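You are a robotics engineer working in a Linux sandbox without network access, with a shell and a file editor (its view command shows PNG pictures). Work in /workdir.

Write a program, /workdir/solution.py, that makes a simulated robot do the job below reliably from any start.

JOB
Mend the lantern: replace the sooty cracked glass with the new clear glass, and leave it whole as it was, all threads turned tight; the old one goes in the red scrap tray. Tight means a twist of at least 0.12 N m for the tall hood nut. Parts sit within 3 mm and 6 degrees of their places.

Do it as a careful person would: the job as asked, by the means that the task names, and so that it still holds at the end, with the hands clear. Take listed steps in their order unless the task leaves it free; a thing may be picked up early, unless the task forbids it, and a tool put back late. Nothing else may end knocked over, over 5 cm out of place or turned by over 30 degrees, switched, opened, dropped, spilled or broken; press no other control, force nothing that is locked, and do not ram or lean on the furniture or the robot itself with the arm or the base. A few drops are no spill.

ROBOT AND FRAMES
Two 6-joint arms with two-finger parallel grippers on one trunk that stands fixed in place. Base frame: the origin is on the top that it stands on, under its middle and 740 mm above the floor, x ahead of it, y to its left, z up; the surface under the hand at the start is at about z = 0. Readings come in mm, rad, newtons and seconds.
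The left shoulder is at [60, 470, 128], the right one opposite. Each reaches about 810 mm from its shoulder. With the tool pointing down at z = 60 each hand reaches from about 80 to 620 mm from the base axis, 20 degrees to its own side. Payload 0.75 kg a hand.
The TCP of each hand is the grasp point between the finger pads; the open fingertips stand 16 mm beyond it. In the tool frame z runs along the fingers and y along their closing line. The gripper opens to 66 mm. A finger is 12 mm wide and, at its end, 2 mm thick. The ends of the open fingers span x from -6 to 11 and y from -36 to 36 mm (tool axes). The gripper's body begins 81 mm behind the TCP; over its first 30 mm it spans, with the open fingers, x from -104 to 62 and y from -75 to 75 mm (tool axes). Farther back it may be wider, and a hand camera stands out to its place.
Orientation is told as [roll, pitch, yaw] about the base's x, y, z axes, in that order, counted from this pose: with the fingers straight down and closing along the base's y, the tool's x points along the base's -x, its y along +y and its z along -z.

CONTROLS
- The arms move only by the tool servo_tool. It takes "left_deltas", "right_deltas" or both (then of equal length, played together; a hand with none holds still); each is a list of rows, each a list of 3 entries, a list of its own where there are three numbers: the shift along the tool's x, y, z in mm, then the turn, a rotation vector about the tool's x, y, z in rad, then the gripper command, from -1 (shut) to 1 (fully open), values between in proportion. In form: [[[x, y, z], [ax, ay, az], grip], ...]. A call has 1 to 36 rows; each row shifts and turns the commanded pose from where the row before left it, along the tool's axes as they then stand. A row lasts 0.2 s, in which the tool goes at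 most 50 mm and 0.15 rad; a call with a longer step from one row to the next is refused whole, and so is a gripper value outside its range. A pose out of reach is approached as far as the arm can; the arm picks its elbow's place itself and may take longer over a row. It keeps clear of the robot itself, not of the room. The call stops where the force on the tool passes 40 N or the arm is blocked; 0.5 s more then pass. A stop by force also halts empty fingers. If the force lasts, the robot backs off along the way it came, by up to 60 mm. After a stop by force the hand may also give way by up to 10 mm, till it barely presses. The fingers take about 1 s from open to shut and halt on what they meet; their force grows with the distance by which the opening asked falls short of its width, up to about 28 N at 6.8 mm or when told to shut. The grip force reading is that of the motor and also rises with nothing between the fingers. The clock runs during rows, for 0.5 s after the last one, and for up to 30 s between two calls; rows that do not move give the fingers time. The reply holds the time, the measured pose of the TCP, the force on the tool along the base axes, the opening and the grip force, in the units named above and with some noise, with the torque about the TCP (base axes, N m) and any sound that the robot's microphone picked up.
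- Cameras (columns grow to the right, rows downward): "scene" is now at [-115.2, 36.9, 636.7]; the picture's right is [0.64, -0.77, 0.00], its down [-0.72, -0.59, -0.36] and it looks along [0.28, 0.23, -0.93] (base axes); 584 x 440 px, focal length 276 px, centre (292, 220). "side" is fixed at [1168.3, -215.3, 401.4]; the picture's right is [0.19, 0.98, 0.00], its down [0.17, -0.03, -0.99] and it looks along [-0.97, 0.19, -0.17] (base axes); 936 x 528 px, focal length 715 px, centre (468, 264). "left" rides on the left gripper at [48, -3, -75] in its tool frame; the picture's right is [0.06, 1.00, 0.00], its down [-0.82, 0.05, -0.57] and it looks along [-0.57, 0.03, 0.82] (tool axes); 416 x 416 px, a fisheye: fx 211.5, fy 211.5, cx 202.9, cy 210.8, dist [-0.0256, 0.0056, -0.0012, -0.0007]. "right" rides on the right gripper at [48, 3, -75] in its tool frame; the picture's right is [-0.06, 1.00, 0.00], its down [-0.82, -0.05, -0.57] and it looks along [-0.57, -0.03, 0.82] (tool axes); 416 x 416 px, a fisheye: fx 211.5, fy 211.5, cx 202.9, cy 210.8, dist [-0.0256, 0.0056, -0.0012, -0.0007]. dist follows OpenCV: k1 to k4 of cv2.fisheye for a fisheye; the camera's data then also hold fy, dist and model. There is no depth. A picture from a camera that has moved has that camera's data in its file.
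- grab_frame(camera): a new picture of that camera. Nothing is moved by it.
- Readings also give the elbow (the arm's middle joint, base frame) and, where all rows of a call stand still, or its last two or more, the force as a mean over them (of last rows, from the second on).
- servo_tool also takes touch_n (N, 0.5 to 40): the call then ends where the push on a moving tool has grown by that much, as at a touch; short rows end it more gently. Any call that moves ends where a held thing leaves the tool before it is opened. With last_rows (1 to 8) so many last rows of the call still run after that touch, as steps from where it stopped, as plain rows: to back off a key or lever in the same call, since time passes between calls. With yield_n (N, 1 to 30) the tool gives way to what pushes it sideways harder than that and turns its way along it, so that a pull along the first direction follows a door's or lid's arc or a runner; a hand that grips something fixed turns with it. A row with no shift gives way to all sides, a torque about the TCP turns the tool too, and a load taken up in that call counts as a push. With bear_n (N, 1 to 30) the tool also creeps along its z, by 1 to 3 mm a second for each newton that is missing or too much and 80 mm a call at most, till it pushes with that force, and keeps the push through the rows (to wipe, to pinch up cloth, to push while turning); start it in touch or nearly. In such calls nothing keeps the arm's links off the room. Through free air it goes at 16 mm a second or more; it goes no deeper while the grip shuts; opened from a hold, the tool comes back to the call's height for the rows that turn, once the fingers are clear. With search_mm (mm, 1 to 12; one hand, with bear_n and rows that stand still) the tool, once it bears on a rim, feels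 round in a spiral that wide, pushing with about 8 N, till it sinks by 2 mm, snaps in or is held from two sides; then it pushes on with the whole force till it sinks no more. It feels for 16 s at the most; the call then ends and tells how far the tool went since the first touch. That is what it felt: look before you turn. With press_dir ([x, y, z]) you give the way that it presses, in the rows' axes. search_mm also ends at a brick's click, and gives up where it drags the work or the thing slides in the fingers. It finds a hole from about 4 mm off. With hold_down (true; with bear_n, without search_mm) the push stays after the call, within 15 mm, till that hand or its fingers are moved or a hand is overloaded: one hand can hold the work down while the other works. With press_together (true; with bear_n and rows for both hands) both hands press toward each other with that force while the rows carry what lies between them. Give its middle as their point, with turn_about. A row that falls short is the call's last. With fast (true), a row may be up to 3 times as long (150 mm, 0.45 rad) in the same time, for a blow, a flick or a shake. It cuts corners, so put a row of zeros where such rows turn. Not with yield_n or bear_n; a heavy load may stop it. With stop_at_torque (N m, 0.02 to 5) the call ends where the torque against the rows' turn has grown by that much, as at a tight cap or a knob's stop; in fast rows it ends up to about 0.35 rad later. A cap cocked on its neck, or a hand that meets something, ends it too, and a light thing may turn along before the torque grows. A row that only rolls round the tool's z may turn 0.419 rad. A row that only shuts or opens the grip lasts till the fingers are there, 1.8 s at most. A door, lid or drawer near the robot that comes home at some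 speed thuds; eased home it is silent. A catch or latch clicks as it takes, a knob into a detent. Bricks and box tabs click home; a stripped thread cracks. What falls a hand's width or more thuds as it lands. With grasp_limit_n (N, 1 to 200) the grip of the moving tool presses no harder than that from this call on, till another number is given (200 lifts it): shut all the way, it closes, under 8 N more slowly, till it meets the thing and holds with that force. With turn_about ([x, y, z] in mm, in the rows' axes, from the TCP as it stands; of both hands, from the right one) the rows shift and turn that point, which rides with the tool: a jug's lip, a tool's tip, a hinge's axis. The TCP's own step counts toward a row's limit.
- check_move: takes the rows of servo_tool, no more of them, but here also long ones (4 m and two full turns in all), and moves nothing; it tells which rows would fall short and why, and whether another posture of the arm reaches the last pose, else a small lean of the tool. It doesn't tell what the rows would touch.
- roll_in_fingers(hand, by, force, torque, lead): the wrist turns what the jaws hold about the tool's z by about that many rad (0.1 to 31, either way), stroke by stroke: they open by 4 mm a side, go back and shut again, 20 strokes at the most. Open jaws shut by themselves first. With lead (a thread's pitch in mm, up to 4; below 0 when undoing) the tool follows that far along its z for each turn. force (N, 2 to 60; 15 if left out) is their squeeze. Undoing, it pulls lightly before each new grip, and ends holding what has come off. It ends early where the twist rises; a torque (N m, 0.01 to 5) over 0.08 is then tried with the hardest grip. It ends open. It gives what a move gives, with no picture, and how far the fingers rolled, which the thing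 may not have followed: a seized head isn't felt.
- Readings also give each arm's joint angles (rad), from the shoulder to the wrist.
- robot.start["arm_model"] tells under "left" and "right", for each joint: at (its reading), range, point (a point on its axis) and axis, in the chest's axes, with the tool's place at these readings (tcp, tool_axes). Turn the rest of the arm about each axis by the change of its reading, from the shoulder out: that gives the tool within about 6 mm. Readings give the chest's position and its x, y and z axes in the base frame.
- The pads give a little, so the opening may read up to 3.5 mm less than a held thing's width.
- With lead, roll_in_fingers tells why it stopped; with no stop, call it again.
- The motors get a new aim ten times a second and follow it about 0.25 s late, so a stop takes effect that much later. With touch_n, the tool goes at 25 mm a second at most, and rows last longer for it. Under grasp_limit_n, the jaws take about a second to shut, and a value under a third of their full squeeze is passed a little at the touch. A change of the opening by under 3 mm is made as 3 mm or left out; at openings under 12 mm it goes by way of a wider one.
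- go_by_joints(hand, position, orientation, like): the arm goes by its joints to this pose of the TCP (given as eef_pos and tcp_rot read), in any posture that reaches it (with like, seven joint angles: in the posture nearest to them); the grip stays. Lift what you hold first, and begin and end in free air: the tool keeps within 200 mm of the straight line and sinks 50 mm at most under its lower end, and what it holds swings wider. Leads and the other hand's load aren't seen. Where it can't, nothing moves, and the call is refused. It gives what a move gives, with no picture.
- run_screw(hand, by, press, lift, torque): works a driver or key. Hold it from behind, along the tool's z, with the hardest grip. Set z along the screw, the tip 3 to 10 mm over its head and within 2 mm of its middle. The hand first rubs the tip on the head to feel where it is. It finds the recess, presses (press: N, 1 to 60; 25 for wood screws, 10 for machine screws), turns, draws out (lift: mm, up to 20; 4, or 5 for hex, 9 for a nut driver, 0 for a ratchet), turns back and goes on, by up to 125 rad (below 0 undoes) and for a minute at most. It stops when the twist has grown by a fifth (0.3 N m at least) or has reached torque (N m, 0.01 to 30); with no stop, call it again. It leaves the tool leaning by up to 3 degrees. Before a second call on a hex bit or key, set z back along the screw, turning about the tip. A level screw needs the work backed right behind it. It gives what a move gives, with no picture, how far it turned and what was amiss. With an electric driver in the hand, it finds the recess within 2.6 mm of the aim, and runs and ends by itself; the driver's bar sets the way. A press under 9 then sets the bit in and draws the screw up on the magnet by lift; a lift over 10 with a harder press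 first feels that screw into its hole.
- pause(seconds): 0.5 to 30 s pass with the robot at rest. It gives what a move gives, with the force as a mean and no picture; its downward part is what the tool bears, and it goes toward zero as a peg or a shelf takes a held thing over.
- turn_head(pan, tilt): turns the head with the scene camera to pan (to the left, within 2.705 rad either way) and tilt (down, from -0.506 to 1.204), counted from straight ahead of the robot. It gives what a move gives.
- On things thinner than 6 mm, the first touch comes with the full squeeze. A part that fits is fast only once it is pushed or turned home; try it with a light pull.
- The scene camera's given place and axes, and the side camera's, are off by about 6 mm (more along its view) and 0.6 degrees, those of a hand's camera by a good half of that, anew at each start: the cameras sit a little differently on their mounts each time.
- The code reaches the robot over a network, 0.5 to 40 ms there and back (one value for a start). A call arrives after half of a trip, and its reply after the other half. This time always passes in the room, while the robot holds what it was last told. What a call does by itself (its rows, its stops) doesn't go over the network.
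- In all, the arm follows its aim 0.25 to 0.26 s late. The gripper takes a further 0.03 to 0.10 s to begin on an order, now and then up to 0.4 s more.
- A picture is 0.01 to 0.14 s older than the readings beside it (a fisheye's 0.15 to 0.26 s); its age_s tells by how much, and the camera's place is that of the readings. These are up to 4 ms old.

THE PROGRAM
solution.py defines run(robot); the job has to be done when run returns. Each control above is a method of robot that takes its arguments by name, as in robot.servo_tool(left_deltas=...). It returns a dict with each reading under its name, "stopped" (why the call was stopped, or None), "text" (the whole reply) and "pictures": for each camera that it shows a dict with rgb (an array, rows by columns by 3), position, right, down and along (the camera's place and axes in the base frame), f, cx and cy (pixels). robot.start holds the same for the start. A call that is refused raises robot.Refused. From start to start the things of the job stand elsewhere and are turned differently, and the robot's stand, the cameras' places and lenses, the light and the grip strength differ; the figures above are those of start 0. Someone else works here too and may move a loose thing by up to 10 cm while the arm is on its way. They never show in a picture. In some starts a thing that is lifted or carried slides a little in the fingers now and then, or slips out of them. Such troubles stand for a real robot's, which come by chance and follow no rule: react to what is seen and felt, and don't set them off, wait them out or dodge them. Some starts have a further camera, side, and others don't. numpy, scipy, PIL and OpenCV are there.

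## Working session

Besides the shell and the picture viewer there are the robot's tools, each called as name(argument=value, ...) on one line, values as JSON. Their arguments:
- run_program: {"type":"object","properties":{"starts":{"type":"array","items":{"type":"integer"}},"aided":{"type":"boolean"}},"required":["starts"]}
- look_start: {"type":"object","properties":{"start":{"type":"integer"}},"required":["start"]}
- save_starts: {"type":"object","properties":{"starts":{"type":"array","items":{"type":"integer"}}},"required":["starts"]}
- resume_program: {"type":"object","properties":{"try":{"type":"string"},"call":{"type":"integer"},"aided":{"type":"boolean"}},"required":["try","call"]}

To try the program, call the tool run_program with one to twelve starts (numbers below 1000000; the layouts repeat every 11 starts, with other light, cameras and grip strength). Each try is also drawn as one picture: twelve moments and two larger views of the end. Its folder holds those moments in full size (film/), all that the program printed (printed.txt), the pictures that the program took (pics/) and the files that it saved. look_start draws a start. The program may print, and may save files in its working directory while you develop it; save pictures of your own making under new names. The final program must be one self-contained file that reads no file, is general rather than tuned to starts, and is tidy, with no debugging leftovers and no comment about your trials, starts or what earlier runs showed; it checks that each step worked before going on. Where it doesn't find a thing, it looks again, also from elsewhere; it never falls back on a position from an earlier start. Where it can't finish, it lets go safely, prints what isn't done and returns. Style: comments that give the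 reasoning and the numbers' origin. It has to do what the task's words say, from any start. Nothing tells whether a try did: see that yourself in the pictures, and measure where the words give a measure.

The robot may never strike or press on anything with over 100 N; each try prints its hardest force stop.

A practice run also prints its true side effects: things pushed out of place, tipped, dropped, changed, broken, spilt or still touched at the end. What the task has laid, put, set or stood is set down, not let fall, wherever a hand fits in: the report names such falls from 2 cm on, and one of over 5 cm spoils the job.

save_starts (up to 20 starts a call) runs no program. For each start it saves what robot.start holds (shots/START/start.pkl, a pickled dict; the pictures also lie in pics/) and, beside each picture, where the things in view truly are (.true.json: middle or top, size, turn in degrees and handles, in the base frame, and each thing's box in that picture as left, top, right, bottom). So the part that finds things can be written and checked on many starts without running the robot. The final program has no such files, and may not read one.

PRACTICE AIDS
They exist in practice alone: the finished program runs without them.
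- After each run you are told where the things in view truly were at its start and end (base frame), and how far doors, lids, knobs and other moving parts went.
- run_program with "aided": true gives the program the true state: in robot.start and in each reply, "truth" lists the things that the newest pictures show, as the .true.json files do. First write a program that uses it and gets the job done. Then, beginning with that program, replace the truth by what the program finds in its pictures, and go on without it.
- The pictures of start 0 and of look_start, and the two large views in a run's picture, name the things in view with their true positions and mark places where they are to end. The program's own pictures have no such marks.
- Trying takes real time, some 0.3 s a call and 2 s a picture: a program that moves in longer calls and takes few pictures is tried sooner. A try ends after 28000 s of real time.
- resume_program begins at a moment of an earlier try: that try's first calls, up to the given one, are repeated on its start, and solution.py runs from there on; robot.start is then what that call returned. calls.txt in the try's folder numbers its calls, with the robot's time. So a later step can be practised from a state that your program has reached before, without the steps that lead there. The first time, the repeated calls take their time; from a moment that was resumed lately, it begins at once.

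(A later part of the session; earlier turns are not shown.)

```bash
cd /workdir; cat src/50_room.py; sed -n 1,330p src/60_job.py
```

```text
# ----------------------------------------------------------------------------------------------
# The room: where things are, the ways between them, and the free places on the table.
# ----------------------------------------------------------------------------------------------

class Thing:
    """One thing of the job.  Its pose is where it was last seen or left, None while it is in a hand."""

    def __init__(self, name, kind, stud=0.0, shape=None):
        self.name, self.kind, self.stud = name, kind, stud      # stud: its x on the lantern
        self.shape = shape or kind.shape                        # how it looks when it is not on the lantern
        self.pose, self.mounted = None, False
        self.seated = True              # false from when it is let go on the lantern till it is seen to be home
        self.rest = kind.height         # the height of its top over the table while it is not on the lantern
        self.rise = 0.0                 # how far it stands above its seat while it is on the lantern
        self.doubt = 0.0                # how far from its pose it may be, as long as no camera has seen it

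    def slot(self, rise=None):
        """Its pose in the lantern's frame."""
        return pose([self.stud, 0, self.kind.seat - TANK.height + (self.rise if rise is None else rise)])

    def columns(self):
        """Upright cylinders that enclose it: rows of x, y, radius, bottom and top."""
        if not stands(self.pose):
            x, y, _ = apply(self.pose, (0, 0, -self.kind.height / 2))
            return [(x, y, np.hypot(self.kind.radius, self.kind.height / 2) + self.doubt, 0.0, self.kind.span(self.pose)[1])]
        solids = self.kind.shape.solids or [(0.0, self.kind.radius, 0.0, 0.0)]
        tops = apply(self.pose, [(x, 0, high) for x, _, _, high in solids])
        return [(x, y, solid[1] + self.doubt, 0.0, z) for (x, y, z), solid in zip(tops, solids)]


def rod(a, b, radius):
    """A slanted rod as a row of upright cylinders."""
    return [(x, y, radius, z - radius, z + radius) for x, y, z in np.linspace(a, b, int(norm(b - a) / radius) + 2)]


class Room:
    # The hand as balls (x, y, z, radius in the tool frame): slide rail, motor, camera and wrist.  They cover
    # the gripper's stated extent, and what the side camera shows of the rest.
    HAND = np.array([(0, 55, -85, 32), (0, -55, -85, 32), (0, 0, -85, 38), (-78, 0, -108, 36), (-40, 0, -115, 30),
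                     (50, 0, -80, 18), (0, 0, -140, 36), (0, 0, -195, 40)], float)
    MARGIN = 35.0       # wanted between the arm and all else: an arm not yet calibrated is up to 25 mm off
    CELL = 10.0         # the table map's grid

    def __init__(self, robot, arms, things):
        self.robot, self.arms, self.things = robot, arms, things
        # The head's mast, which leans back, and the arms' feet: plate, turret and the box behind it.
        self.fixed = [(0, 0, 50, 0, 50), (0, 0, 32, 0, 90)] + rod(90.0 * UP, np.array([-160.0, 0, 560]), 20.0)
        for x, y, _ in (arm.links.shoulder for arm in arms):
            self.fixed += [(x, y, 105, 0, 14), (x, y, 68, 0, 80), (x - 135, y, 70, 0, 58)]
        g = np.arange(-620, 621, self.CELL)
        self.grid = np.dstack(np.meshgrid(g, g, indexing="ij"))
        self.bare = np.zeros(self.grid.shape[:2], bool)         # where the table is known to be bare

    # -- the view from the head

    def overview(self, pans=(0.0, 1.3, -1.3)):
        """Pictures of the head camera; at its steepest tilt three of them cover all that the arms reach."""
        pictures = []
        for pan in pans:
            self.robot.turn_head(pan=pan, tilt=1.2)
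            self.robot.pause(seconds=0.5)
            pictures.append(Picture(self.robot.grab_frame(camera="scene")["pictures"]["scene"]))
        return pictures

    def map_table(self, pictures):
        """Note the bare table, and the leaflet's stand, which is the one tall thing that is not of the job."""
        ground = np.dstack([self.grid, np.zeros(self.bare.shape)])
        views = [picture.share(table_green, ground) for picture in pictures]
        self.bare = sum(match * seen for match, seen in views) > 0.45 * np.maximum(sum(seen for _, seen in views), 1)
        score, stand = LEAFLET.find(pictures, (0, 0, 0), 480, 10.0, np.arange(0, 2 * np.pi, 0.06))
        if score > 0.45:
            sheet = apply(stand, leaflet_points(np.linspace(-200, 200, 15), np.linspace(20, 265, 7)))
            self.fixed += [(x, y, 22, 0, z + 10) for x, y, z in sheet]

    def add_to_map(self, picture):
        """A hand camera sees the table behind what hides it from the head."""
        match, seen = picture.share(table_green, np.dstack([self.grid, np.zeros(self.bare.shape)]))
        self.bare |= seen & (match > 0.6) & (norm(self.grid - picture.pose[:2, 3]) < 300)

    # -- keeping clear

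    def obstacles(self, arm, skip=()):
        columns = list(self.fixed)
        for thing in self.things:
            if thing.pose is not None and thing not in skip:
                columns += thing.columns()
        for other in self.arms:
            if other is not arm and other not in skip:
                elbow, wrist, tool = other.links.chain(other.q)
                columns += rod(other.links.shoulder, elbow, 45.0) + rod(elbow, wrist, 45.0)
                columns += rod(wrist, tool[:3, 3] + 50 * UP, 90.0)
        return np.array(columns, float)

    def balls(self, arm, q):
        """Forearm, hand, fingers and load at the readings q: rows of x, y, z and radius."""
        elbow, wrist, tool = arm.links.chain(q + arm.cal.error(q))
        y = arm.width / 2
        hand = np.vstack([self.HAND, [(0, s * (y + dy), z, r) for s in (-1, 1) for dy, z, r in ((14, -40, 22), (0, 8, 8))]])
        if arm.load:
            kind = arm.load.kind
            rims = apply(arm.grasp, circles((0, kind.radius - 4), 4 - kind.height, 12))
            hand = np.vstack([hand, np.column_stack([rims, np.full(len(rims), 4.0)])])
        middles = np.vstack([np.linspace(elbow, wrist, 6), apply(tool, hand[:, :3])])
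        return np.column_stack([middles, np.r_[np.full(6, 35.0), hand[:, 3]]])

    def gaps(self, arm, joints, skip=(), table=False):
        """For each set of readings, the least distance from the arm to anything else; the table counts if asked for."""
        c = np.vstack([self.obstacles(arm, skip)] + [(0, 0, 2000, -100, 0)] * table)
        b = np.array([self.balls(arm, q) for q in joints])[:, :, None]
        beside = np.hypot(b[..., 0] - c[:, 0], b[..., 1] - c[:, 1]) - c[:, 2]
        above = np.maximum(b[..., 2] - c[:, 4], c[:, 3] - b[..., 2])
        apart = np.hypot(np.maximum(beside, 0), np.maximum(above, 0)) + np.minimum(np.maximum(beside, above), 0)
        return (apart - b[..., 3]).min(axis=(1, 2))

    def route(self, arm, goal):
        """Readings that lead to the tool pose goal: up, across (drawn in toward the shoulder if need be), down."""
        start = arm.tool
        ends = [arm.q, arm.cal.readings_for(goal)]
        if not arm.links.allows(ends[1]):
            raise Trouble("a place is out of the %s arm's reach" % arm.side)
        far = norm(goal[:3, 3] - start[:3, 3]) > 130

        def raised(T, z, within):
            for r in np.arange(min(arm.distance(T[:3, 3]), within), 130, -10):
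                q = arm.cal.readings_for(pose([*(arm.links.shoulder[:2] + r * heading(arm.azimuth(T[:3, 3]))), z], T[:3, :3]))
                if arm.links.allows(q):
                    return [q]
            return []

        best = (-np.inf, None)
        level = max(start[2, 3], goal[2, 3], 170.0 * far)       # on a longer way, above all that lies on the table
        for lift, within in itertools.product((0, 25, 55, 90, 140, 200), (600, 400, 300, 210)):
            z = level + lift
            keys = ends[:1] + raised(start, z, 600) + raised(start, z, within) + raised(goal, z, within)
            keys += raised(goal, z, 600) + ends[1:]
            joints = [arm.q]
            for q in keys[1:]:      # a row takes 0.2 s: these steps make 160 mm a second at a middling reach
                n = int(np.ceil((np.abs(q - joints[-1]) / [0.07, 0.07, 0.07, 0.1, 0.1, 0.12]).max() - 0.05))
                joints += list(np.linspace(joints[-1], q, n + 1)[1:])
            joints = joints[1:] or ends[1:]
            gaps = self.gaps(arm, [arm.q] + joints, table=True)
            places = np.array([arm.cal.true_pose(q)[:3, 3] for q in [arm.q] + joints])
            # Near its two ends a way cannot be much clearer than they are.
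            wanted = np.minimum.reduce([np.full(len(gaps), self.MARGIN)] + [
                gaps[i] - 3 + 0.3 * np.maximum(norm(places - places[i]) - 40, 0) for i in (0, -1)])
            spare = (gaps - wanted).min()
            if spare >= 0:
                return joints
            if gaps.min() > min(gaps[0] - 3, gaps[-1] - 3, 8):
                best = max(best, (spare, joints), key=lambda option: option[0])
        if best[1] is None:
            raise Trouble("the %s arm has no clear way" % arm.side)
        return best[1]

    def travel(self, arm, goal):
        for _ in range(3):
            if not arm.follow(self.route(arm, goal)):
                return
            arm.go(moved(arm.tool, 20 * UP))
        raise Trouble("the %s arm is held up on its way" % arm.side)

    def stow(self, arm):
        """Out of the other arm's way and of the head camera's view: straight ahead of its own shoulder."""
        T = pointing_down(arm.links.shoulder + [240, 0, 200], 0.0)
        if norm(arm.tool[:3, 3] - T[:3, 3]) > 30:
            self.travel(arm, T)

    # -- free places

    def free_places(self, thing, arms, near, kept=()):
        """Places to set a thing down, the best first: in reach of these arms, near a point, off the discs kept."""
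        bare = self.bare.copy()
        for x, y, r in [c[:3] for c in self.obstacles(arms[0], skip=[thing]) if c[3] < 60] + list(kept):
            bare &= norm(self.grid - (x, y)) > r
        room = cv2.distanceTransform(np.pad(bare, 1).astype(np.uint8), cv2.DIST_L2, 5)[1:-1, 1:-1] * self.CELL
        room -= thing.kind.radius
        # 30 mm cover the map's error and the open fingers; more is better, as someone may move things about.
        merit = np.where(room > 30, np.minimum(room, 70) / 50 + np.minimum(room, 120) / 150, -np.inf)
        merit -= norm(self.grid - near[:2]) / 300
        for arm in arms:
            out = self.grid - arm.links.shoulder[:2]
            merit -= 6 / len(arms) * ramp(norm(out), 470, 640) + 2 * ramp(norm(out), 260, 200)
            merit[(norm(out) < 200) | (norm(out) > 640) | (np.abs(np.arctan2(out[..., 1], out[..., 0])) > 2.7)] = -np.inf
        while merit.max() > -np.inf:
            place = self.grid.reshape(-1, 2)[merit.argmax()]
            merit[norm(self.grid - place) < 25] = -np.inf
            yield place

# ----------------------------------------------------------------------------------------------
# The job.
# ----------------------------------------------------------------------------------------------

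TURNS = np.arange(-12, 12) * np.pi / 12     # the ways round in which a thing may be gripped
# How far a thing that stands on its support may be from a near guess: x, y, z, the two tilts, the turn.
STANDING = np.array([3.0, 3.0, 1.0, 0.006, 0.006, 0.05])
UPRIGHT = np.array([3.0, 3.0, 0.7, 0.002, 0.002, 0.05])     # the bare tank's few edges must not tip it
LEANING = np.array([3.0, 3.0, 2.0, 0.08, 0.08, 0.05])
SEATED = np.array([0.7, 0.7, 1.5, 0.004, 0.004, 0.01])
IN_HAND = np.array([1.5, 1.5, 1.5, 0.015, 0.015, 0.015])
LYING = np.array([1.0, 3.0, 3.0, 0.15, 0.01, 0.05])        # its x points down
FALLEN = np.array([3.0, 3.0, 3.0, 0.08, 0.08, 0.05])
ASKEW = np.array([5.0, 5.0, 5.0, 0.06, 0.06, 0.06])
TIPPED = np.array([0.35, 0.35, 5.0, 0.03, 0.08, 0.05])     # the lantern, about a stud that is in a held nut
WIDE = (7, 5, 3, 2, 1.5)    # px, the reaches of the search for edges from a poor guess
PADS = pose([0, 0, 8])      # the middle of where the pads hold a thing, in the tool frame
TIPS = pose([3.5, 0, 9])    # the same for a leaning hand; no corner of a finger is over 11.5 mm from it
# The leans with which a fallen nut is taken and set down.  The outermost two are a quarter turn apart, and
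# keep the gripper's body 18 mm over the table.
SWINGS = ((-0.65, 0.92), (0.92, -0.65), (0.0, 0.0), (-0.65, -0.65), (0.45, 0.45), (0.92, 0.92))
# Where the hand looks from in turn: ahead of a thing's last place, beside it, over it, and with the wrist turned.
VIEWS = [(0, 0, 75, 0), (-60, 0, 130, 0), (20, 70, 130, 0.8), (20, -70, 130, -0.8), (70, 0, 130, 0), (-110, 60, 110, 0),
         (-110, -60, 110, 0), (0, 0, 60, 1.5), (90, 120, 190, 0), (90, -120, 190, 0), (-150, 0, 190, 0)]
SURE = 0.6          # the support from which a fit is believed: true ones have 0.7 or more, chance ones under 0.5
SLANT = 0.235       # a nut on its side balances on its head, or slants by this much with its shank's end down
TRAY_FLOOR = 4.0
BRIM = 142.0        # the height of the hood's brim on the lantern
# How far over its seat a part meets what guides it: the seat ring's top for the glass, else the studs' tops.
ENTRY = {GLASS: 5.0, COLLAR: 13.0, HOOD: 10.0, NUT: 7.0}
# How far the hand steps aside (tool axes) for the camera to see the studs past a part that it holds.
ASIDE = {GLASS: (0, 0, 0), COLLAR: (14, 28, 0), HOOD: (0, 90, 0), NUT: (-18, 0, 0)}
PITCH = 0.8         # of the studs' thread, from the nut's rise per turn
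THREAD = 5.2        # the nut's rise at which it comes free; it is then still 1.8 mm down on the stud's tip
TIGHT = 0.12        # N m, as the job asks
# How much more than that is asked of a nut's first try, and of its further ones: a weak gripper cannot give the most.
MARGINS = (1.45, 1.3, 1.2, 1.1, 1.05, 1.0)
HARDEST = 200       # as a grasp limit: none


class Job:
    def __init__(self, robot):
        self.arms = [Arm(robot, "left"), Arm(robot, "right")]
        self.lantern, self.tray, self.board = Thing("lantern", TANK), Thing("tray", TRAY), Thing("board", BOARD)
        self.old, self.new = Thing("old glass", GLASS), Thing("new glass", GLASS, shape=clear_glass_shape())
        self.collar, self.hood = Thing("collar", COLLAR), Thing("hood", HOOD)
        self.nuts = [Thing("first nut", NUT, STUD_X), Thing("second nut", NUT, -STUD_X)]
        self.parts = [self.old, self.new, self.collar, self.hood] + self.nuts
        for part in self.parts:
            part.mounted = part is not self.new
        self.room = Room(robot, self.arms, self.parts + [self.lantern, self.tray, self.board])
        self.main = None        # the arm nearer to the lantern
        self.glimpse = None     # where the last search saw something like what it sought, without being sure

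    # -- what is known

    def shape_of(self, thing):
        if thing is not self.lantern:
            return nut_shape(lying=True) if thing.kind is NUT and tilt_of(thing.pose) > 0.8 else thing.shape
        # The clear glass hardly shows against the shiny deck, and a part that may be askew counts only as a cover.
< truncated lines 250-290 >
...t, and then left out of it."""
        picture = arm.look()
        if arm.load:
            shape, guess = arm.load.shape, arm.tool @ arm.grasp
            fit = locate(picture, shape, guess, IN_HAND, offsets(), (2.5, 1.5))
            other = locate(picture, shape, guess, IN_HAND, offsets(2.0, 1.0, (-2.0, 0.0, 2.0)))
            fit = other if other.support > fit.support + 0.05 else fit
            if fit.support < 0.7:       # it may have slid in the fingers, or swung about the line between them
                swung = [arm.tool @ PADS @ pose(R=rot_y(a)) @ inv(PADS) @ arm.grasp for a in (0, -0.12, 0.12, -0.25, 0.25)]
                trials = offsets(10.0, 1.0, np.arange(-12.0, 5.0, 2.0))
                other = best_of(locate(picture, shape, T, ASKEW, trials, WIDE) for T in swung)
                fit = other if other.support > fit.support + 0.08 else fit
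            note('  held', arm.load.name, fit.support, fit.seen, twist(inv(guess) @ fit.place) * DEG, arm.width)  #D
            if fit.support > 0.5:
                change = twist(inv(guess) @ fit.place)
                if norm(change[3:5]) < 0.02:        # no more than a picture's scatter, so the tilt is averaged
                    change[3:5] *= 0.4
                arm.grasp = arm.grasp @ nudge(change)
            picture.cover_shape(shape, inv(picture.pose) @ arm.tool @ arm.grasp)
        return picture

    def near_fit(self, picture, thing):
        """Fit a thing close to where it was last; the two arms' ideas of a place differ by up to 12 mm."""
        guess, spread, heights = upright(thing.pose[:2, 3], thing.rest, yaw_of(thing.pose)), STANDING, (0.0,)
        if not stands(thing.pose) and thing.pose[2, 3] > BRIM:          # where the arm was calibrated, heights are good
            guess, spread = thing.pose, FALLEN * [0.3, 0.3, 0.3, 1, 1, 1]
        elif not stands(thing.pose) or abs(picture.pose[2, 2]) < 0.5:   # a hand that leans far is less sure of them
            guess, spread, heights = thing.pose, FALLEN, np.arange(-6.0, 7.0, 1.5)
        elif thing.kind is GLASS or tilt_of(thing.pose) > 0.06:         # it may stand on the edge of something
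            guess, spread = thing.pose, LEANING
        elif thing is self.lantern and not (self.collar.mounted and self.collar.seated):
            spread = UPRIGHT
        turns = (-0.05, 0.0, 0.05) if thing.kind.period else (0.0,)
        return locate(picture, self.shape_of(thing), guess, spread, offsets(13.0, 1.0, heights, turns))

    def own_fit(self, picture, part):
        """Fit a part on the lantern by itself: it has some play there, and a nut has its own height."""
        fit = locate(picture, part.shape, part.pose, SEATED, offsets(heights=np.arange(-3.0, 7.0)))
        if fit.support < SURE:
            other = self.askew_fit(picture, part, part.pose)
            fit = other if other.support > max(fit.support + 0.15, SURE) else fit
        return fit

    @staticmethod
    def askew_fit(picture, part, seat):
        """Fit a part that may lie beside its seat, or with one side on a stud's top."""
        tilted = [seat] + [seat @ nudge([0, 0, 0, *(0.12 * heading(way)), 0]) for way in TURNS[::6]]
        trials = offsets(10.0, 1.0, np.arange(-2.0, 16.0, 2.0), (-0.1, 0.0, 0.1) if part.kind.period else (0.0,))
        return best_of(locate(picture, part.shape, T, ASKEW, trials, WIDE) for T in tilted)

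    def far_fit(self, picture, thing, half=130.0, spread=STANDING, heights=(0.0,)):
        """Search a picture for a thing that may have been moved and turned: by its colour, or else by its rings."""
        shape, kind = self.shape_of(thing), thing.kind
        guess, rings = upright(thing.pose[:2, 3], thing.rest, yaw_of(thing.pose)), shape.rings()
        for twin in self.parts:
            if twin.kind is kind and twin is not thing and twin.pose is not None:
                picture.cover_shape(kind.shape, inv(picture.pose) @ twin.pose)
        if kind is NUT:
            return self.fallen_fit(picture, thing, half)
        if kind is GLASS:
            spread, heights = LEANING, GLASS.height + np.array([0.0, BOARD.height]) - thing.rest
        if thing is self.lantern and self.hood.mounted and self.hood.seated:
            slot = self.hood.slot()[:3, 3]
            starts = [moved(HOOD.pattern.find([picture], guess[:3, 3] + slot, half, 3.0, heights=heights)[1], -slot)]
        elif kind.pattern:
            turns = (0.0,) if rings.curves else np.arange(0, kind.period, 0.06)
            starts = [kind.pattern.find([picture], guess[:3, 3], half, 2.0, turns, heights)[1]]
        else:
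            trials = offsets(half, 2.0, heights)
            to_eye = picture.pose[:3, 3] - (guess @ trials)[:, :3, 3]
            steep = to_eye[:, 2] > 0.7 * norm(to_eye[:, :2])        # seen flat, a ring would fit any straight edge
            starts = [picture.pose @ T for T in search(picture, rings, inv(picture.pose) @ guess, trials[steep], 6)]
        trials = offsets(2.0)
        if kind is GLASS:
            trials = offsets(2.0, 1.0, (-4.0, 0.0, 4.0), tilts=0.09)
            starts = [pose(T[:3, 3], rot_exp([*tilt, 0])) for T in starts for tilt in disc(0.17, 0.17)]
        elif rings.curves:      # they give its place; the other edges then tell how it is turned
            fits = sorted((locate(picture, rings, T, spread, offsets(4.0), WIDE) for T in starts), key=lambda f: -f.merit)
            trials = offsets(2.0, turns=np.arange(-0.1, 0.11, 0.025))
            starts = [fit.place @ pose(R=rot_z(turn)) for fit in fits[:2] for turn in np.arange(0, kind.period, 0.2)]
        return best_of(locate(picture, shape, T, spread, trials) for T in starts)

    def fallen_fit(self, picture, nut, half):
        """Search the table and the hood's brim for brass, and fit a nut to it: standing, on its head, or on its side."""
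        attitudes = [(np.eye(3), STANDING), (rot_y(np.pi), STANDING)]
        attitudes += [(rot_z(turn) @ rot_y(np.pi / 2 - slant), LYING) for turn in TURNS for slant in (0.0, SLANT)]
        floors = [((*nut.pose[:2, 3], 0.0), half)] + [((*self.lantern.pose[:2, 3], BRIM), HOOD.radius)] * self.hood.mounted
        fits = []
        for _ in range(3):
            finds = [(floor[2], *NUT.pattern.find([picture], floor + 18 * UP, within, 2.0)) for floor, within in floors]
            finds = [find for find in finds if find[1] > 0.15 or not fits]
            for (floor, _, middle), (R, spread) in itertools.product(finds, attitudes):
                guess = middle @ pose(R=R) @ pose(12 * UP)
                guess = moved(guess, (floor - NUT.span(guess)[0]) * UP)
                trials = offsets(10.0, 1.0, (0.0,) if floor else (-3.0, 0.0, 4.0))
                fits.append(locate(picture, nut_shape(spread is LYING), guess, spread, trials))
            best = max(fits, key=lambda fit: fit.merit * fit.shown)
            if best.support * best.shown > 0.75:
                break
            for _, _, middle in finds:      # other things are yellow too, so the next best patch is tried as well
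                picture.cover_shape(Shape().solid(16.0, -15.0, 15.0), inv(picture.pose) @ middle)
        return best

    def sighting(self, picture, thing, half, needed=SURE):
        """Look for a thing where it should be, then all round, and note its place.  Gives whether it is there."""
        if thing.kind is NUT and self.hood.mounted:
            picture.screens = [(HOOD.shape, inv(picture.pose) @ self.hood.pose)]
        fit = self.near_fit(picture, thing)
        note('near', thing.name, fit.support, fit.keyed, fit.seen, twist(inv(thing.pose) @ fit.place) * DEG, fit.place[:3, 3])  #D
        strayed = fit.support < 0.7 and norm(fit.place[:2, 3] - thing.pose[:2, 3]) > 10     # at the end of its search
        if thing.doubt > 10 or strayed or not self.sure(fit, thing, needed):
            fit = self.far_fit(picture, thing, half, LEANING if thing.doubt else STANDING)
            note('far', thing.name, fit.support, fit.keyed, fit.seen, fit.shown, fit.place[:3, 3], fit.place[:3, 2], truth(thing))  #D
            # So wide a search meets more chance fits, and half a nut fits in many ways.
            if not self.sure(fit, thing, SURE + 0.05) or fit.shown < (0.7 if thing.kind is NUT else 0.4):
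                self.glimpse = fit.place[:3, 3] if fit.support > 0.45 else None
                return False
            if thing.kind is NUT:
                thing.rest = fit.place[2, 3]
        self.record(thing, fit.place)
        return True

    def seated_sighting(self, picture, part, half):
        """The same for a part on the lantern: first the whole, then the part by itself."""
        # From as near as a nut is gripped, the parts' play puts their edges more than a pixel off the whole.
        if not self.sighting(picture, self.lantern, half, SURE - 0.1 * (part.kind is NUT)):
            return False
        own = self.own_fit(picture, part)
        off = inv(self.place_at(part, self.lantern)) @ own.place
        note('  own', part.name, own.support, own.seen, twist(off) * DEG)  #D
        if own.support > 0.5 and own.seen >= 25:
            part.pose, part.rise = own.place, off[2, 3] * (part.kind is NUT)
            return True
        return not part.doubt

    def glass_sighting(self, picture, glass, half):
        """Tell whether a glass is in its seat ring, or has one side on it: it then leans by 7 degrees, its top 8 mm off.

        The clear glass is too faint for a fit to be believed by itself, so the two cases are weighed against each other.
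        """
        if not self.sighting(picture, self.lantern, half):
            return False
        seat, trials = self.place_at(glass, self.lantern), offsets(1.5, 0.75, (-1.5, 0.0, 1.5))
        leaning = [seat @ nudge([*(8.0 * heading(way)), 3.5, *(0.13 * heading(way + np.pi / 2)), 0]) for way in TURNS]
        home = locate(picture, glass.shape, seat, SEATED, trials)
        cocked = best_of(locate(picture, glass.shape, T, IN_HAND, trials) for T in leaning)
        note('  seat', glass.name, home.support, cocked.support, twist(inv(seat) @ home.place) * DEG, twist(inv(seat) @ cocked.place) * DEG)  #D
        if abs(home.support - cocked.support) < 0.08 or max(home.support, cocked.support) < 0.4:
            return False
        glass.pose = best_of([home, cocked]).place
        glass.seated = self.on_seat(glass, glass.pose)
        return True

    def cover_sighting(self, picture, part, half):
        """Tell whether the collar or the hood has gone down over both studs."""
        fit = self.askew_fit(picture, part, self.place_at(part, self.lantern))
        if fit.support < 0.7 or not self.sure(fit, part):
            fit = best_of([fit, self.far_fit(picture, part, half, LEANING, (0.0, 5.0, 10.0))])
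        note('  seat', part.name, fit.support, fit.keyed, twist(inv(self.place_at(part, self.lantern)) @ fit.place) * DEG)  #D
        if not self.sure(fit, part):
            return False
        self.record(part, fit.place)
        # It may have drawn the lantern along.  The hood hides that, but cannot lie so low unless both studs are through.
        under = upright(part.pose[:2, 3], self.lantern.pose[2, 3], yaw_of(part.pose))
        if part is self.collar and not self.on_seat(part, part.pose):
            fit = self.near_fit(picture, self.lantern)
            note('  under', fit.support, fit.keyed, fit.seen, twist(inv(self.lantern.pose) @ fit.place) * DEG)  #D
            under = fit.place if self.sure(fit, self.lantern) else self.lantern.pose
        elif not self.on_seat(part, part.pose, under):
            return True
        self.record(self.lantern, under)
        part.seated = self.on_seat(part, part.pose)
        return True

    def on_seat(self, part, place, lantern=None):
        """Whether a part at this pose is home.  One that is not is 5 mm or 5 degrees off at the least."""
        off = inv((self.lantern.pose if lantern is None else lantern) @ part.slot(0.0)) @ place
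        turned = wrap(yaw_of(off), part.kind.period) if part.kind.period else 0.0
        return bool(norm(off[:2, 3]) < 3.2 and off[2, 3] < 3.0 and tilt_of(off) < 0.06 and abs(turned) < 0.07)

    def spot(self, arm, thing, half=130.0):
        """Take a picture and look for a thing in it.  Gives how far it was from its last place, or None."""
        sighting, before = self.sighting, thing.pose
        if thing.mounted:
            sighting = self.seated_sighting if thing.seated else self.glass_sighting if thing.kind is GLASS else self.cover_sighting
        if not sighting(self.look(arm), thing, half):
            return None
        thing.doubt = 0.0
        return norm(thing.pose[:2, 3] - before[:2, 3])

    @staticmethod
    def sure(fit, thing, needed=SURE):
        """Whether to believe a fit.  Its rings fit a thing however it is turned, so the other edges must agree."""
        if thing.kind is NUT and fit.place[2, 3] > BRIM:        # in the dome's shade its edges are faint
            needed -= 0.1
        return fit.seen >= 15 and fit.support > needed and (fit.keyed > 0.38 or not thing.kind.period)

    def viewpoint(self, arm, p, ahead, height, turn=0.0, lean=0.0, aside=0.0):
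        """A tool pose over the point p, drawn back where that is out of reach; None where there is no room."""
        way = arm.azimuth(p)
        out = max(arm.distance(p) + ahead, 175.0)
        for higher, back in sorted(itertools.product((0, 40, 90, 150), (0, 20, 40, 70, 100, 140)), key=sum):
            xy = arm.links.shoulder[:2] + (out - back) * heading(way) + aside * heading(way + np.pi / 2)
            T = pointing_down([*xy, p[2] + height + higher], arm.azimuth(xy) + turn, lean)
            if out - back >= 175 and arm.reaches(T) and self.room.gaps(arm, [arm.cal.readings_for(T)])[0] > 25:
                return T
        return None

    def find(self, arm, thing):
        """Find a thing with the hand camera: from over its last place, else from other sides and higher up."""
        def shows_from(T, half):
            self.glimpse = None
            if T is not None:
                self.room.travel(arm, T)
            return T is not None and self.spot(arm, thing, half) is not None

        self.use(arm)
        whole = self.lantern if thing.mounted else thing
        near = [(0, 0, 45, 0), (0, 0, 45, 1.2)] * (thing.mounted and not thing.seated)
        for ahead, aside, height, turn in near + VIEWS:
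            half = 65.0 + height        # the higher the view, the wider the search
            if shows_from(self.viewpoint(arm, whole.pose[:3, 3], ahead, height + whole.doubt / 2, turn, aside=aside), half):
                return
            if self.glimpse is not None and shows_from(self.viewpoint(arm, self.glimpse, -25, 90, -turn), half):
                return
        raise Trouble("the %s is not to be found" % thing.name)

    def use(self, arm):
        for other in self.arms:
```

```bash
cd /workdir; sed -n 58,104p src/60_job.py; echo ......; sed -n 328,640p src/60_job.py
```

```text
    def shape_of(self, thing):
        if thing is not self.lantern:
            return nut_shape(lying=True) if thing.kind is NUT and tilt_of(thing.pose) > 0.8 else thing.shape
        # The clear glass hardly shows against the shiny deck, and a part that may be askew counts only as a cover.
        shapes = [(p, p.shape.at(*p.slot()[[0, 2], 3])) for p in self.parts if p.mounted and p is not self.new]
        return Shape(TANK.shape, *[shape if p.seated and not p.doubt else shape.blank() for p, shape in shapes])

    def record(self, thing, place):
        """Note where a thing is.  One that looks the same when turned is taken to have turned the least."""
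        if thing.kind.period and thing.pose is not None:
            turn = yaw_of(place) - yaw_of(thing.pose)
            place = place @ pose(R=rot_z(wrap(turn, thing.kind.period) - turn))
        thing.pose = place
        for part in self.parts:
            if thing is self.lantern and part.mounted and part.seated:
                part.pose = place @ part.slot()

    def survey(self):
        """Find the lantern, the tray and the board from the head, by their colours."""
        for arm in sorted(self.arms, key=lambda a: -abs(a.tool[1, 3])):
            self.room.stow(arm)
        pictures, wanted = [], [(self.lantern, HOOD, HOOD.seat), (self.tray, TRAY, 25.0), (self.board, BOARD, 8.0)]
        for pans in ((0.0, 1.3, -1.3), (0.6, 2.2, -2.2, -0.6)):
            pictures += self.room.overview(pans)
            for thing, kind, z in wanted:
                turns = np.arange(0, kind.period, 0.1) if kind is not HOOD else (0.0,)
                score, place = kind.pattern.find(pictures, (0, 0, z), 560, 5.0, turns)
                note('survey', thing.name, score, place[:3, 3], np.degrees(yaw_of(place)))  #D
                if score > 0.45:
                    self.record(thing, upright(place[:2, 3], thing.rest, yaw_of(place)))
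            missing = [thing.name for thing, _, _ in wanted if thing.pose is None]
            if not missing:
                break
        else:
            raise Trouble("not found: " + ", ".join(missing))
        self.room.map_table(pictures)
        # The clear glass hardly shows from the head.  It is on or by its board, where the hand will look for it.
        self.new.rest = BOARD.height + GLASS.height
        self.new.pose, self.new.doubt = upright(self.board.pose[:2, 3], self.new.rest), 90.0
        self.main = min(self.arms, key=lambda arm: arm.distance(self.lantern.pose[:3, 3]))

    # -- looking with the hand

    def look(self, arm):
        """A picture of the hand camera.  What the hand holds is measured in it, and then left out of it."""
        picture = arm.look()
        if arm.load:
......

    def use(self, arm):
        for other in self.arms:
            if other is not arm:
                self.room.stow(other)

    def calibrate(self, arm, mark):
        """Teach an arm its own errors by looking at its fingers, and at one thing from several poses."""
        self.use(arm)
        arm.cal.begin(mark.pose)
        arm.open_to(66)
        # Ahead, height, turn, lean: first from well above, as the arm may be 25 mm off; the leaning view tells
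        # the forearm's errors from the wrist's, the turned ones the wrist's from the camera's.
        views = [(-30, 130, 0, 0), (-120, 90, 0, 0.3), (0, 75, 0, 0), (0, 75, 1.3, 0), (0, 75, -1.3, 0), (-60, 120, 0.6, 0),
                 (-70, 90, -0.6, 0.2), (40, 100, 0, -0.15)]
        low = 45 * (mark.rest < 100)        # a flat thing is larger, and fills the picture from farther off
        for ahead, height, turn, lean in views * 3:
            T = self.viewpoint(arm, mark.pose[:3, 3], ahead, height + low, turn, lean)
            if T is None:
                continue
            self.room.travel(arm, T)
            picture, known = arm.look(at_fingers=True), len(arm.cal.sightings)
            fit = locate(picture, self.shape_of(mark), mark.pose, ASKEW, offsets(6.0, 1.5), WIDE)
            if known < 2 or fit.support < 0.7:
                fit = best_of([fit, self.far_fit(picture, mark, 140.0, ASKEW, np.arange(-28.0, 29.0, 7.0))])
            note('sight', mark.name, fit.support, fit.keyed, fit.seen, twist(inv(mark.pose) @ fit.place) * DEG)  #D
            if not self.sure(fit, mark) or fit.seen < 60:
                continue
            shift = norm(fit.place[:2, 3] - mark.pose[:2, 3])
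            self.record(mark, fit.place)
            if not known or shift > (25 if known == 1 else 8):      # more than is left of the arm's error: it was moved
                start = arm.cal.mark()[:2, 3] if not known and shift < 45 else mark.pose[:2, 3]
                arm.cal.begin(upright(start, mark.rest, yaw_of(mark.pose)))
            fit.pose = inv(picture.pose) @ mark.pose
            worst = arm.cal.saw_mark(arm.q, fit)
            self.record(mark, arm.cal.mark())
            if known >= 2:
                self.room.add_to_map(picture)
            note('  cal', worst, np.degrees(arm.cal.values[:6]), arm.cal.values[6:9], mark.pose[:3, 3])  #D
            if len(arm.cal.sightings) >= 6:
                if worst < 6 and arm.cal.fingers:
                    arm.calibrated = True
                    return
                arm.cal.begin(mark.pose)
        raise Trouble("the %s arm gets no steady view of the %s" % (arm.side, mark.name))

    # -- choosing how to take a thing

    def place_at(self, thing, goal):
        """A thing's pose at a goal, which is the lantern, the tray or a point of the table."""
        if goal is self.lantern:
            return goal.pose @ thing.slot(0.0)
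        if goal is self.tray:
            return upright(goal.pose[:2, 3], TRAY_FLOOR + thing.kind.height, yaw_of(goal.pose))
        return upright(goal, thing.kind.height)

    @staticmethod
    def lift(kind, on_lantern):
        """How far a thing is lifted straight up: over the tray's rim, or 10 mm over what it passes on the lantern."""
        if not on_lantern:
            return 35.0
        return (COLLAR.seat if kind is HOOD else TANK.height) + 10.0 - (kind.seat - kind.height)

    def efforts(self, arm, thing, place, on_lantern, lean, spare=0.0):
        """For each of TURNS, how awkward it is to hold a thing at this place and to lift it clear; inf if impossible.

        spare is the reach that has to be left over.
        """
        kind = thing.kind
        grips = [place @ pointing_down([0, 0, kind.grip_z], turn, lean) for turn in TURNS]
        top, out = self.lift(kind, on_lantern) + 5, spare * heading(arm.azimuth(place[:3, 3]))
        low, high = ([arm.cal.readings_for(moved(T, z * UP)) for T in grips] for z in (-5, top))
        possible = np.array([arm.links.allows(a) and arm.links.allows(b) and arm.reaches(moved(T, [*out, top]))
                             for a, b, T in zip(low, high, grips)])
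        skip = [thing, self.other(arm)] + (self.assembly() if on_lantern else [self.tray, self.board] * (kind is GLASS))
        gap = np.minimum(self.room.gaps(arm, low, skip), self.room.gaps(arm, high, skip))
        above = self.room.gaps(arm, [arm.cal.readings_for(moved(T, 110 * UP)) for T in grips], skip)     # the way in
        # On the lantern the fingers close across the line of the studs: the camera then sees both, and beside
        # the glass the fingers have room for 45 degrees either way.
        across = np.abs(np.sin(TURNS)) * (on_lantern and kind is not NUT)
        effort = np.abs(np.array(low)[:, 5]) + 6 * ramp(np.minimum(gap, above), 35, 8) + 4 * lean + 3 * across
        return np.where(possible & (gap > 8) & (across < (0.72 if kind is GLASS else 2)), effort, np.inf)

    def best_grip(self, arm, thing, goal, source=None):
        """The least effort to take a thing to a goal, and the turn and lean of the grip for it."""
        options, keyed = [], goal is self.lantern and thing.kind.period
        start = (thing.pose, thing.mounted) if source is None else (self.place_at(thing, source), False)
        spare = 18.0 * (thing.kind is GLASS)        # a glass may change hands, and each arm has its own idea of a place
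        for lean in (0.0, 0.2, 0.4) if thing.kind is GLASS else (0.0,):     # leaning out adds 40 and 80 mm of reach
            leaving = self.efforts(arm, thing, self.place_at(thing, goal), goal is self.lantern, lean, spare)
            total = self.efforts(arm, thing, *start, lean, spare * (source is not None))
            total += leaving if keyed else leaving.min()
            options.append((total.min(), TURNS[total.argmin()], lean))
        return min(options)

    def assembly(self):
        return [self.lantern] + [part for part in self.parts if part.mounted]

    def other(self, arm):
        return self.arms[arm is self.arms[0]]

    def handover(self, thing, goal, giver):
        """A place where one arm can leave a thing for the other, or None."""
        options = [(self.best_grip(giver, thing, p)[0] + self.best_grip(self.other(giver), thing, goal, p)[0] + 0.1 * i, i, p)
                   for i, p in zip(range(14), self.room.free_places(thing, self.arms, self.lantern.pose[:3, 3]))]
        return min(options)[2] if options and min(options)[0] < np.inf else None

    def parking(self, arm, thing):
        """A place on the table for a part.  Room is kept for handing over, and for the larger parts to come."""
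        middle, kept = self.lantern.pose[:3, 3], []
        if self.other(arm).distance(middle) > 500 and thing.kind is not GLASS:
            kept += [(*p, 60.0) for _, p in zip(range(1), self.room.free_places(self.old, self.arms, middle + [150, 0, 0]))]
        for part in (self.hood, self.collar):
            if part.mounted and part.kind.radius > thing.kind.radius:
                kept += [(*p, 70.0) for _, p in zip(range(1), self.room.free_places(part, [arm], middle, kept))]
        for spared in (kept, []):
            for _, p in zip(range(30), self.room.free_places(thing, [arm], middle, spared)):
                if self.efforts(arm, thing, self.place_at(thing, p), False, 0.0).min() < 1.0:
                    return p
        raise Trouble("there is no room for the %s" % thing.name)

    # -- taking and leaving

    def take(self, arm, thing, goal):
        """Grip a thing that has just been seen, and lift it clear.  Gives whether the hand has it."""
        kind = thing.kind
        if not kind.period and not thing.mounted:       # a round thing's turn counts from the arm's own direction
            thing.pose = thing.pose @ pose(R=rot_z(arm.azimuth(thing.pose[:3, 3]) - yaw_of(thing.pose)))
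        effort, turn, lean = self.best_grip(arm, thing, goal)
        note('grip', thing.name, effort, turn, lean)  #D
        if effort == np.inf:
            return False
        grip = pointing_down([0, 0, kind.grip_z], turn, lean)
        arm.open_to(kind.opening)
        if not self.reach_round(arm, thing, lambda: thing.pose @ grip):
            return False
        arm.shut(kind.squeeze)
        status(arm, 'shut')  #D
        if abs(arm.width - kind.width) > 4:
            self.withdraw(arm, thing)
            return False
        arm.turn, arm.lean_out = turn, lean
        height = self.lift(kind, thing.mounted)
        self.hold(arm, thing)
        arm.go(moved(arm.tool, height * UP), 4.0)
        self.look(arm)
        return True

    @staticmethod
    def clear_of(thing, T, by=12.0):
        """The tool pose T drawn up along a thing till the fingertips are this far over it, and over the studs beside it."""
        top = max(thing.kind.span(thing.pose)[1], TANK.height * thing.mounted)
        axis = thing.pose[:3, 2] if stands(thing.pose) else UP
        return moved(T, axis * max(top + by - apply(T, (0, 0, 16))[2], 0))

    def reach_round(self, arm, thing, grip):
        """Bring the open fingers down round a thing, to the tool pose grip(), with a last look from just above."""
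        planned = grip()
        self.room.travel(arm, self.clear_of(thing, planned))
        off = self.spot(arm, thing)
        if off is None or off > 8 or norm(twist(inv(planned) @ grip())[3:]) > 0.25:
            return False
        arm.settle(self.clear_of(thing, grip()), within=1.0, heights=4.0)
        # First till the fingertips are 10 mm down its side: should they land on it, they press with 20 N at the most.
        for T in [self.clear_of(thing, grip(), -10.0)] + [grip()] * bool(stands(thing.pose)):
            note('  from', arm.miss(T, PADS[:3, 3])[0], arm.force)  #D
            if arm.go(T, 6.0) or (arm.tool[2, 3] - T[2, 3] > 4 and arm.force[2] > 9):       # friction gives up to 5 N
                note('  BLOCKED', arm.miss(T, PADS[:3, 3])[0], np.degrees(arm.miss(T, PADS[:3, 3])[1]), arm.force, truth(thing))  #D
                self.withdraw(arm, thing)
                return False
        if stands(thing.pose):
            arm.settle(grip(), PADS[:3, 3], 0.6)
        else:       # the fingertips end so near to what it lies on that they have to feel their way
            arm.lower(grip(), PADS[:3, 3], within=0.8, beyond=0.0)
        return True

    def withdraw(self, arm, thing):
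        """Open, and go up till the fingertips are over what they held."""
        if arm.grip == -1:
            arm.open_to(max(thing.kind.opening, arm.width + 11))
        arm.go(self.clear_of(thing, arm.tool, 14.0), 6.0)

    @staticmethod
    def hold(arm, thing):
        """From now on a thing counts as being in the hand."""
        arm.load, arm.grasp = thing, inv(arm.tool) @ thing.pose
        thing.pose, thing.mounted = None, False

    def release(self, arm, goal):
        """From now on what the hand held counts as standing at a goal; the next look has to bear that out."""
        thing, arm.load = arm.load, None
        thing.pose, thing.mounted, thing.doubt = arm.tool @ arm.grasp, goal is self.lantern, 2.0
        thing.rest, thing.rise = self.place_at(thing, goal)[2, 3], THREAD * (thing.mounted and thing.kind is NUT)
        thing.seated = thing.kind is NUT

    def offer(self, arm, goal, turn, attempt=0):
        """Let what the hand holds down at a goal till it bears.  Gives its height over its place, or None.

        turn is the grip's turn in the frame of that place.
        """
        thing, kind, guided = arm.load, arm.load.kind, goal is self.lantern
        top, entry = self.lift(kind, guided), ENTRY[kind] if guided else 0.0
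        # After two misses the aim itself is likely to be off, so it is varied by about the holes' play.
        aside = 0.8 * heading(2.1 * attempt) * (attempt >= 2)

        def tool(height):
            return moved(self.place_at(thing, goal) @ pose(R=rot_z(turn - arm.turn)) @ inv(arm.grasp), [*aside, height])

        if isinstance(goal, Thing) and not any(self.sight_past(arm, goal, lambda: tool(top + 3)) for _ in range(4)):
            return None
        if not (arm.reaches(tool(top)) and arm.reaches(tool(0.0))):
            return None
        self.room.travel(arm, tool(top))
        if not guided:
            self.look(arm)
        if top > entry + 16:
            arm.settle(tool(top), within=1.0, heights=4.0)
            arm.go(tool(entry + 12), 6.0)
            if guided:
                self.look(arm)
        bottom = apply(arm.grasp, (0, 0, -kind.height))
        if guided and kind is NUT:      # it stops on its thread's start, and from 4 N on it slides up in the fingers
            height = arm.lower(tool(THREAD), bottom, entry - THREAD, 0.3, beyond=2.0, bearing_n=2.5)
        else:
            height = arm.lower(tool(0.0), bottom, entry, 0.3 if guided else 2.0, STUD_X * bool(guided and kind.period))
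        status(arm, 'lowered %.1f' % height)  #D
        return height

    def leave(self, arm, goal):
        """Set what the hand holds down at a goal and let go.  Gives whether it went down all the way."""
        thing, kind, guided = arm.load, arm.load.kind, goal is self.lantern
        for attempt in range(7 if guided else 2):
            efforts = self.efforts(arm, thing, self.place_at(thing, goal), guided, arm.lean_out)
            height = self.offer(arm, goal, arm.turn if guided and kind.period else TURNS[efforts.argmin()], attempt)
            if height is None:
                break
            down = height < 6.0         # away from the lantern the arm's heights are good to 3 mm
            if guided:                  # a part that is held up on one side slides or swings in the fingers
                self.look(arm)
                place = arm.tool @ arm.grasp
                down = self.on_seat(thing, place, pose([*place[:2, 3], goal.pose[2, 3]], goal.pose[:3, :3]))
                note('  down', down, twist(inv(self.place_at(thing, goal)) @ place) * DEG)  #D
            if down:
                self.release(arm, goal)
                self.withdraw(arm, thing)
                if self.spot(arm, thing) is None:
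                    self.find_again(arm, thing)
                note('left', thing.name, thing.pose[:3, 3], thing.seated, truth(thing), truth(self.lantern))  #D
                return True
            arm.go(moved(arm.tool, (self.lift(kind, guided) - height) * UP), 4.0)
            if guided and abs(tilt_of(arm.grasp) - arm.lean_out) > 0.12:
                break
        return False

    def park(self, arm, place=None):
        """Set what the hand holds down on the table."""
        for _ in range(3):
            place = self.parking(arm, arm.load) if place is None else place
            if self.leave(arm, place):
                return
            self.room.bare &= norm(self.room.grid - place) > 50         # something lies there after all
            place = None
        raise Trouble("the %s cannot be set down" % arm.load.name)

    def sight_past(self, arm, goal, over):
        """Look at a goal past what the hand holds, from beside the tool pose over().  Gives whether it is still there."""
        shift = np.array(ASIDE[arm.load.kind] if goal is self.lantern else (0, 70, 0))
        views = [moved(over(), over()[:3, :3] @ (shift * [1, s, 1]) * [1, 1, 0]) for s in (1, -1)]
        views = [T for T in views if arm.reaches(T)] or [over()]
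        if not arm.reaches(views[0]):
            return False
        gaps = self.room.gaps(arm, [arm.cal.readings_for(T) for T in views], self.assembly())
        self.room.travel(arm, views[np.argmax(np.minimum(gaps, 50) - [0.01 * arm.distance(T[:3, 3]) for T in views])])
        off = self.spot(arm, goal)
        if off is None:
            self.find(arm, goal)
        return off is not None and off < 4

    def bring(self, thing, goal=None):
        """Take a thing to the lantern, to the tray, or (with no goal) to a free place on the table."""
        for _ in range(10):
            if self.arrived(thing, goal):
                return
            arm, stop = self.choose_arm(thing, goal) if goal else (self.main, self.parking(self.main, thing))
            note('bring', thing.name, arm.side, getattr(stop, 'name', stop))  #D
            if not arm.calibrated:
                self.calibrate(arm, min((self.tray, self.board), key=lambda mark: arm.distance(mark.pose[:3, 3])))
            if stop is self.tray:
                self.find(arm, stop)
            self.find(arm, thing)
            if self.take(arm, thing, stop):
                if not isinstance(stop, Thing):
                    self.park(arm, stop)
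                elif not self.leave(arm, stop):         # a new grip may do better
                    self.park(arm)
                    if stop is self.lantern and thing is not self.new:
                        self.check_under(arm, thing)
        raise Trouble("the %s does not get to its place" % thing.name)

    def check_under(self, arm, part):
        """A part that does not go on may meet the one under it askew."""
        under = self.parts[self.parts.index(part) - 1]
        under.seated = False
        self.find_again(arm, under)
        self.bring(under, self.lantern)

    def choose_arm(self, thing, goal):
        """The arm for a thing's next move, and where it takes it: to the goal, or to where the other arm takes over."""
        efforts = [self.best_grip(arm, thing, goal)[0] + 2 * (not arm.calibrated) for arm in self.arms]
        if min(efforts) < np.inf:
            return self.arms[int(np.argmin(efforts))], goal
        giver = min(self.arms, key=lambda arm: arm.distance(thing.pose[:3, 3]))
        stop = self.handover(thing, goal, giver)
```

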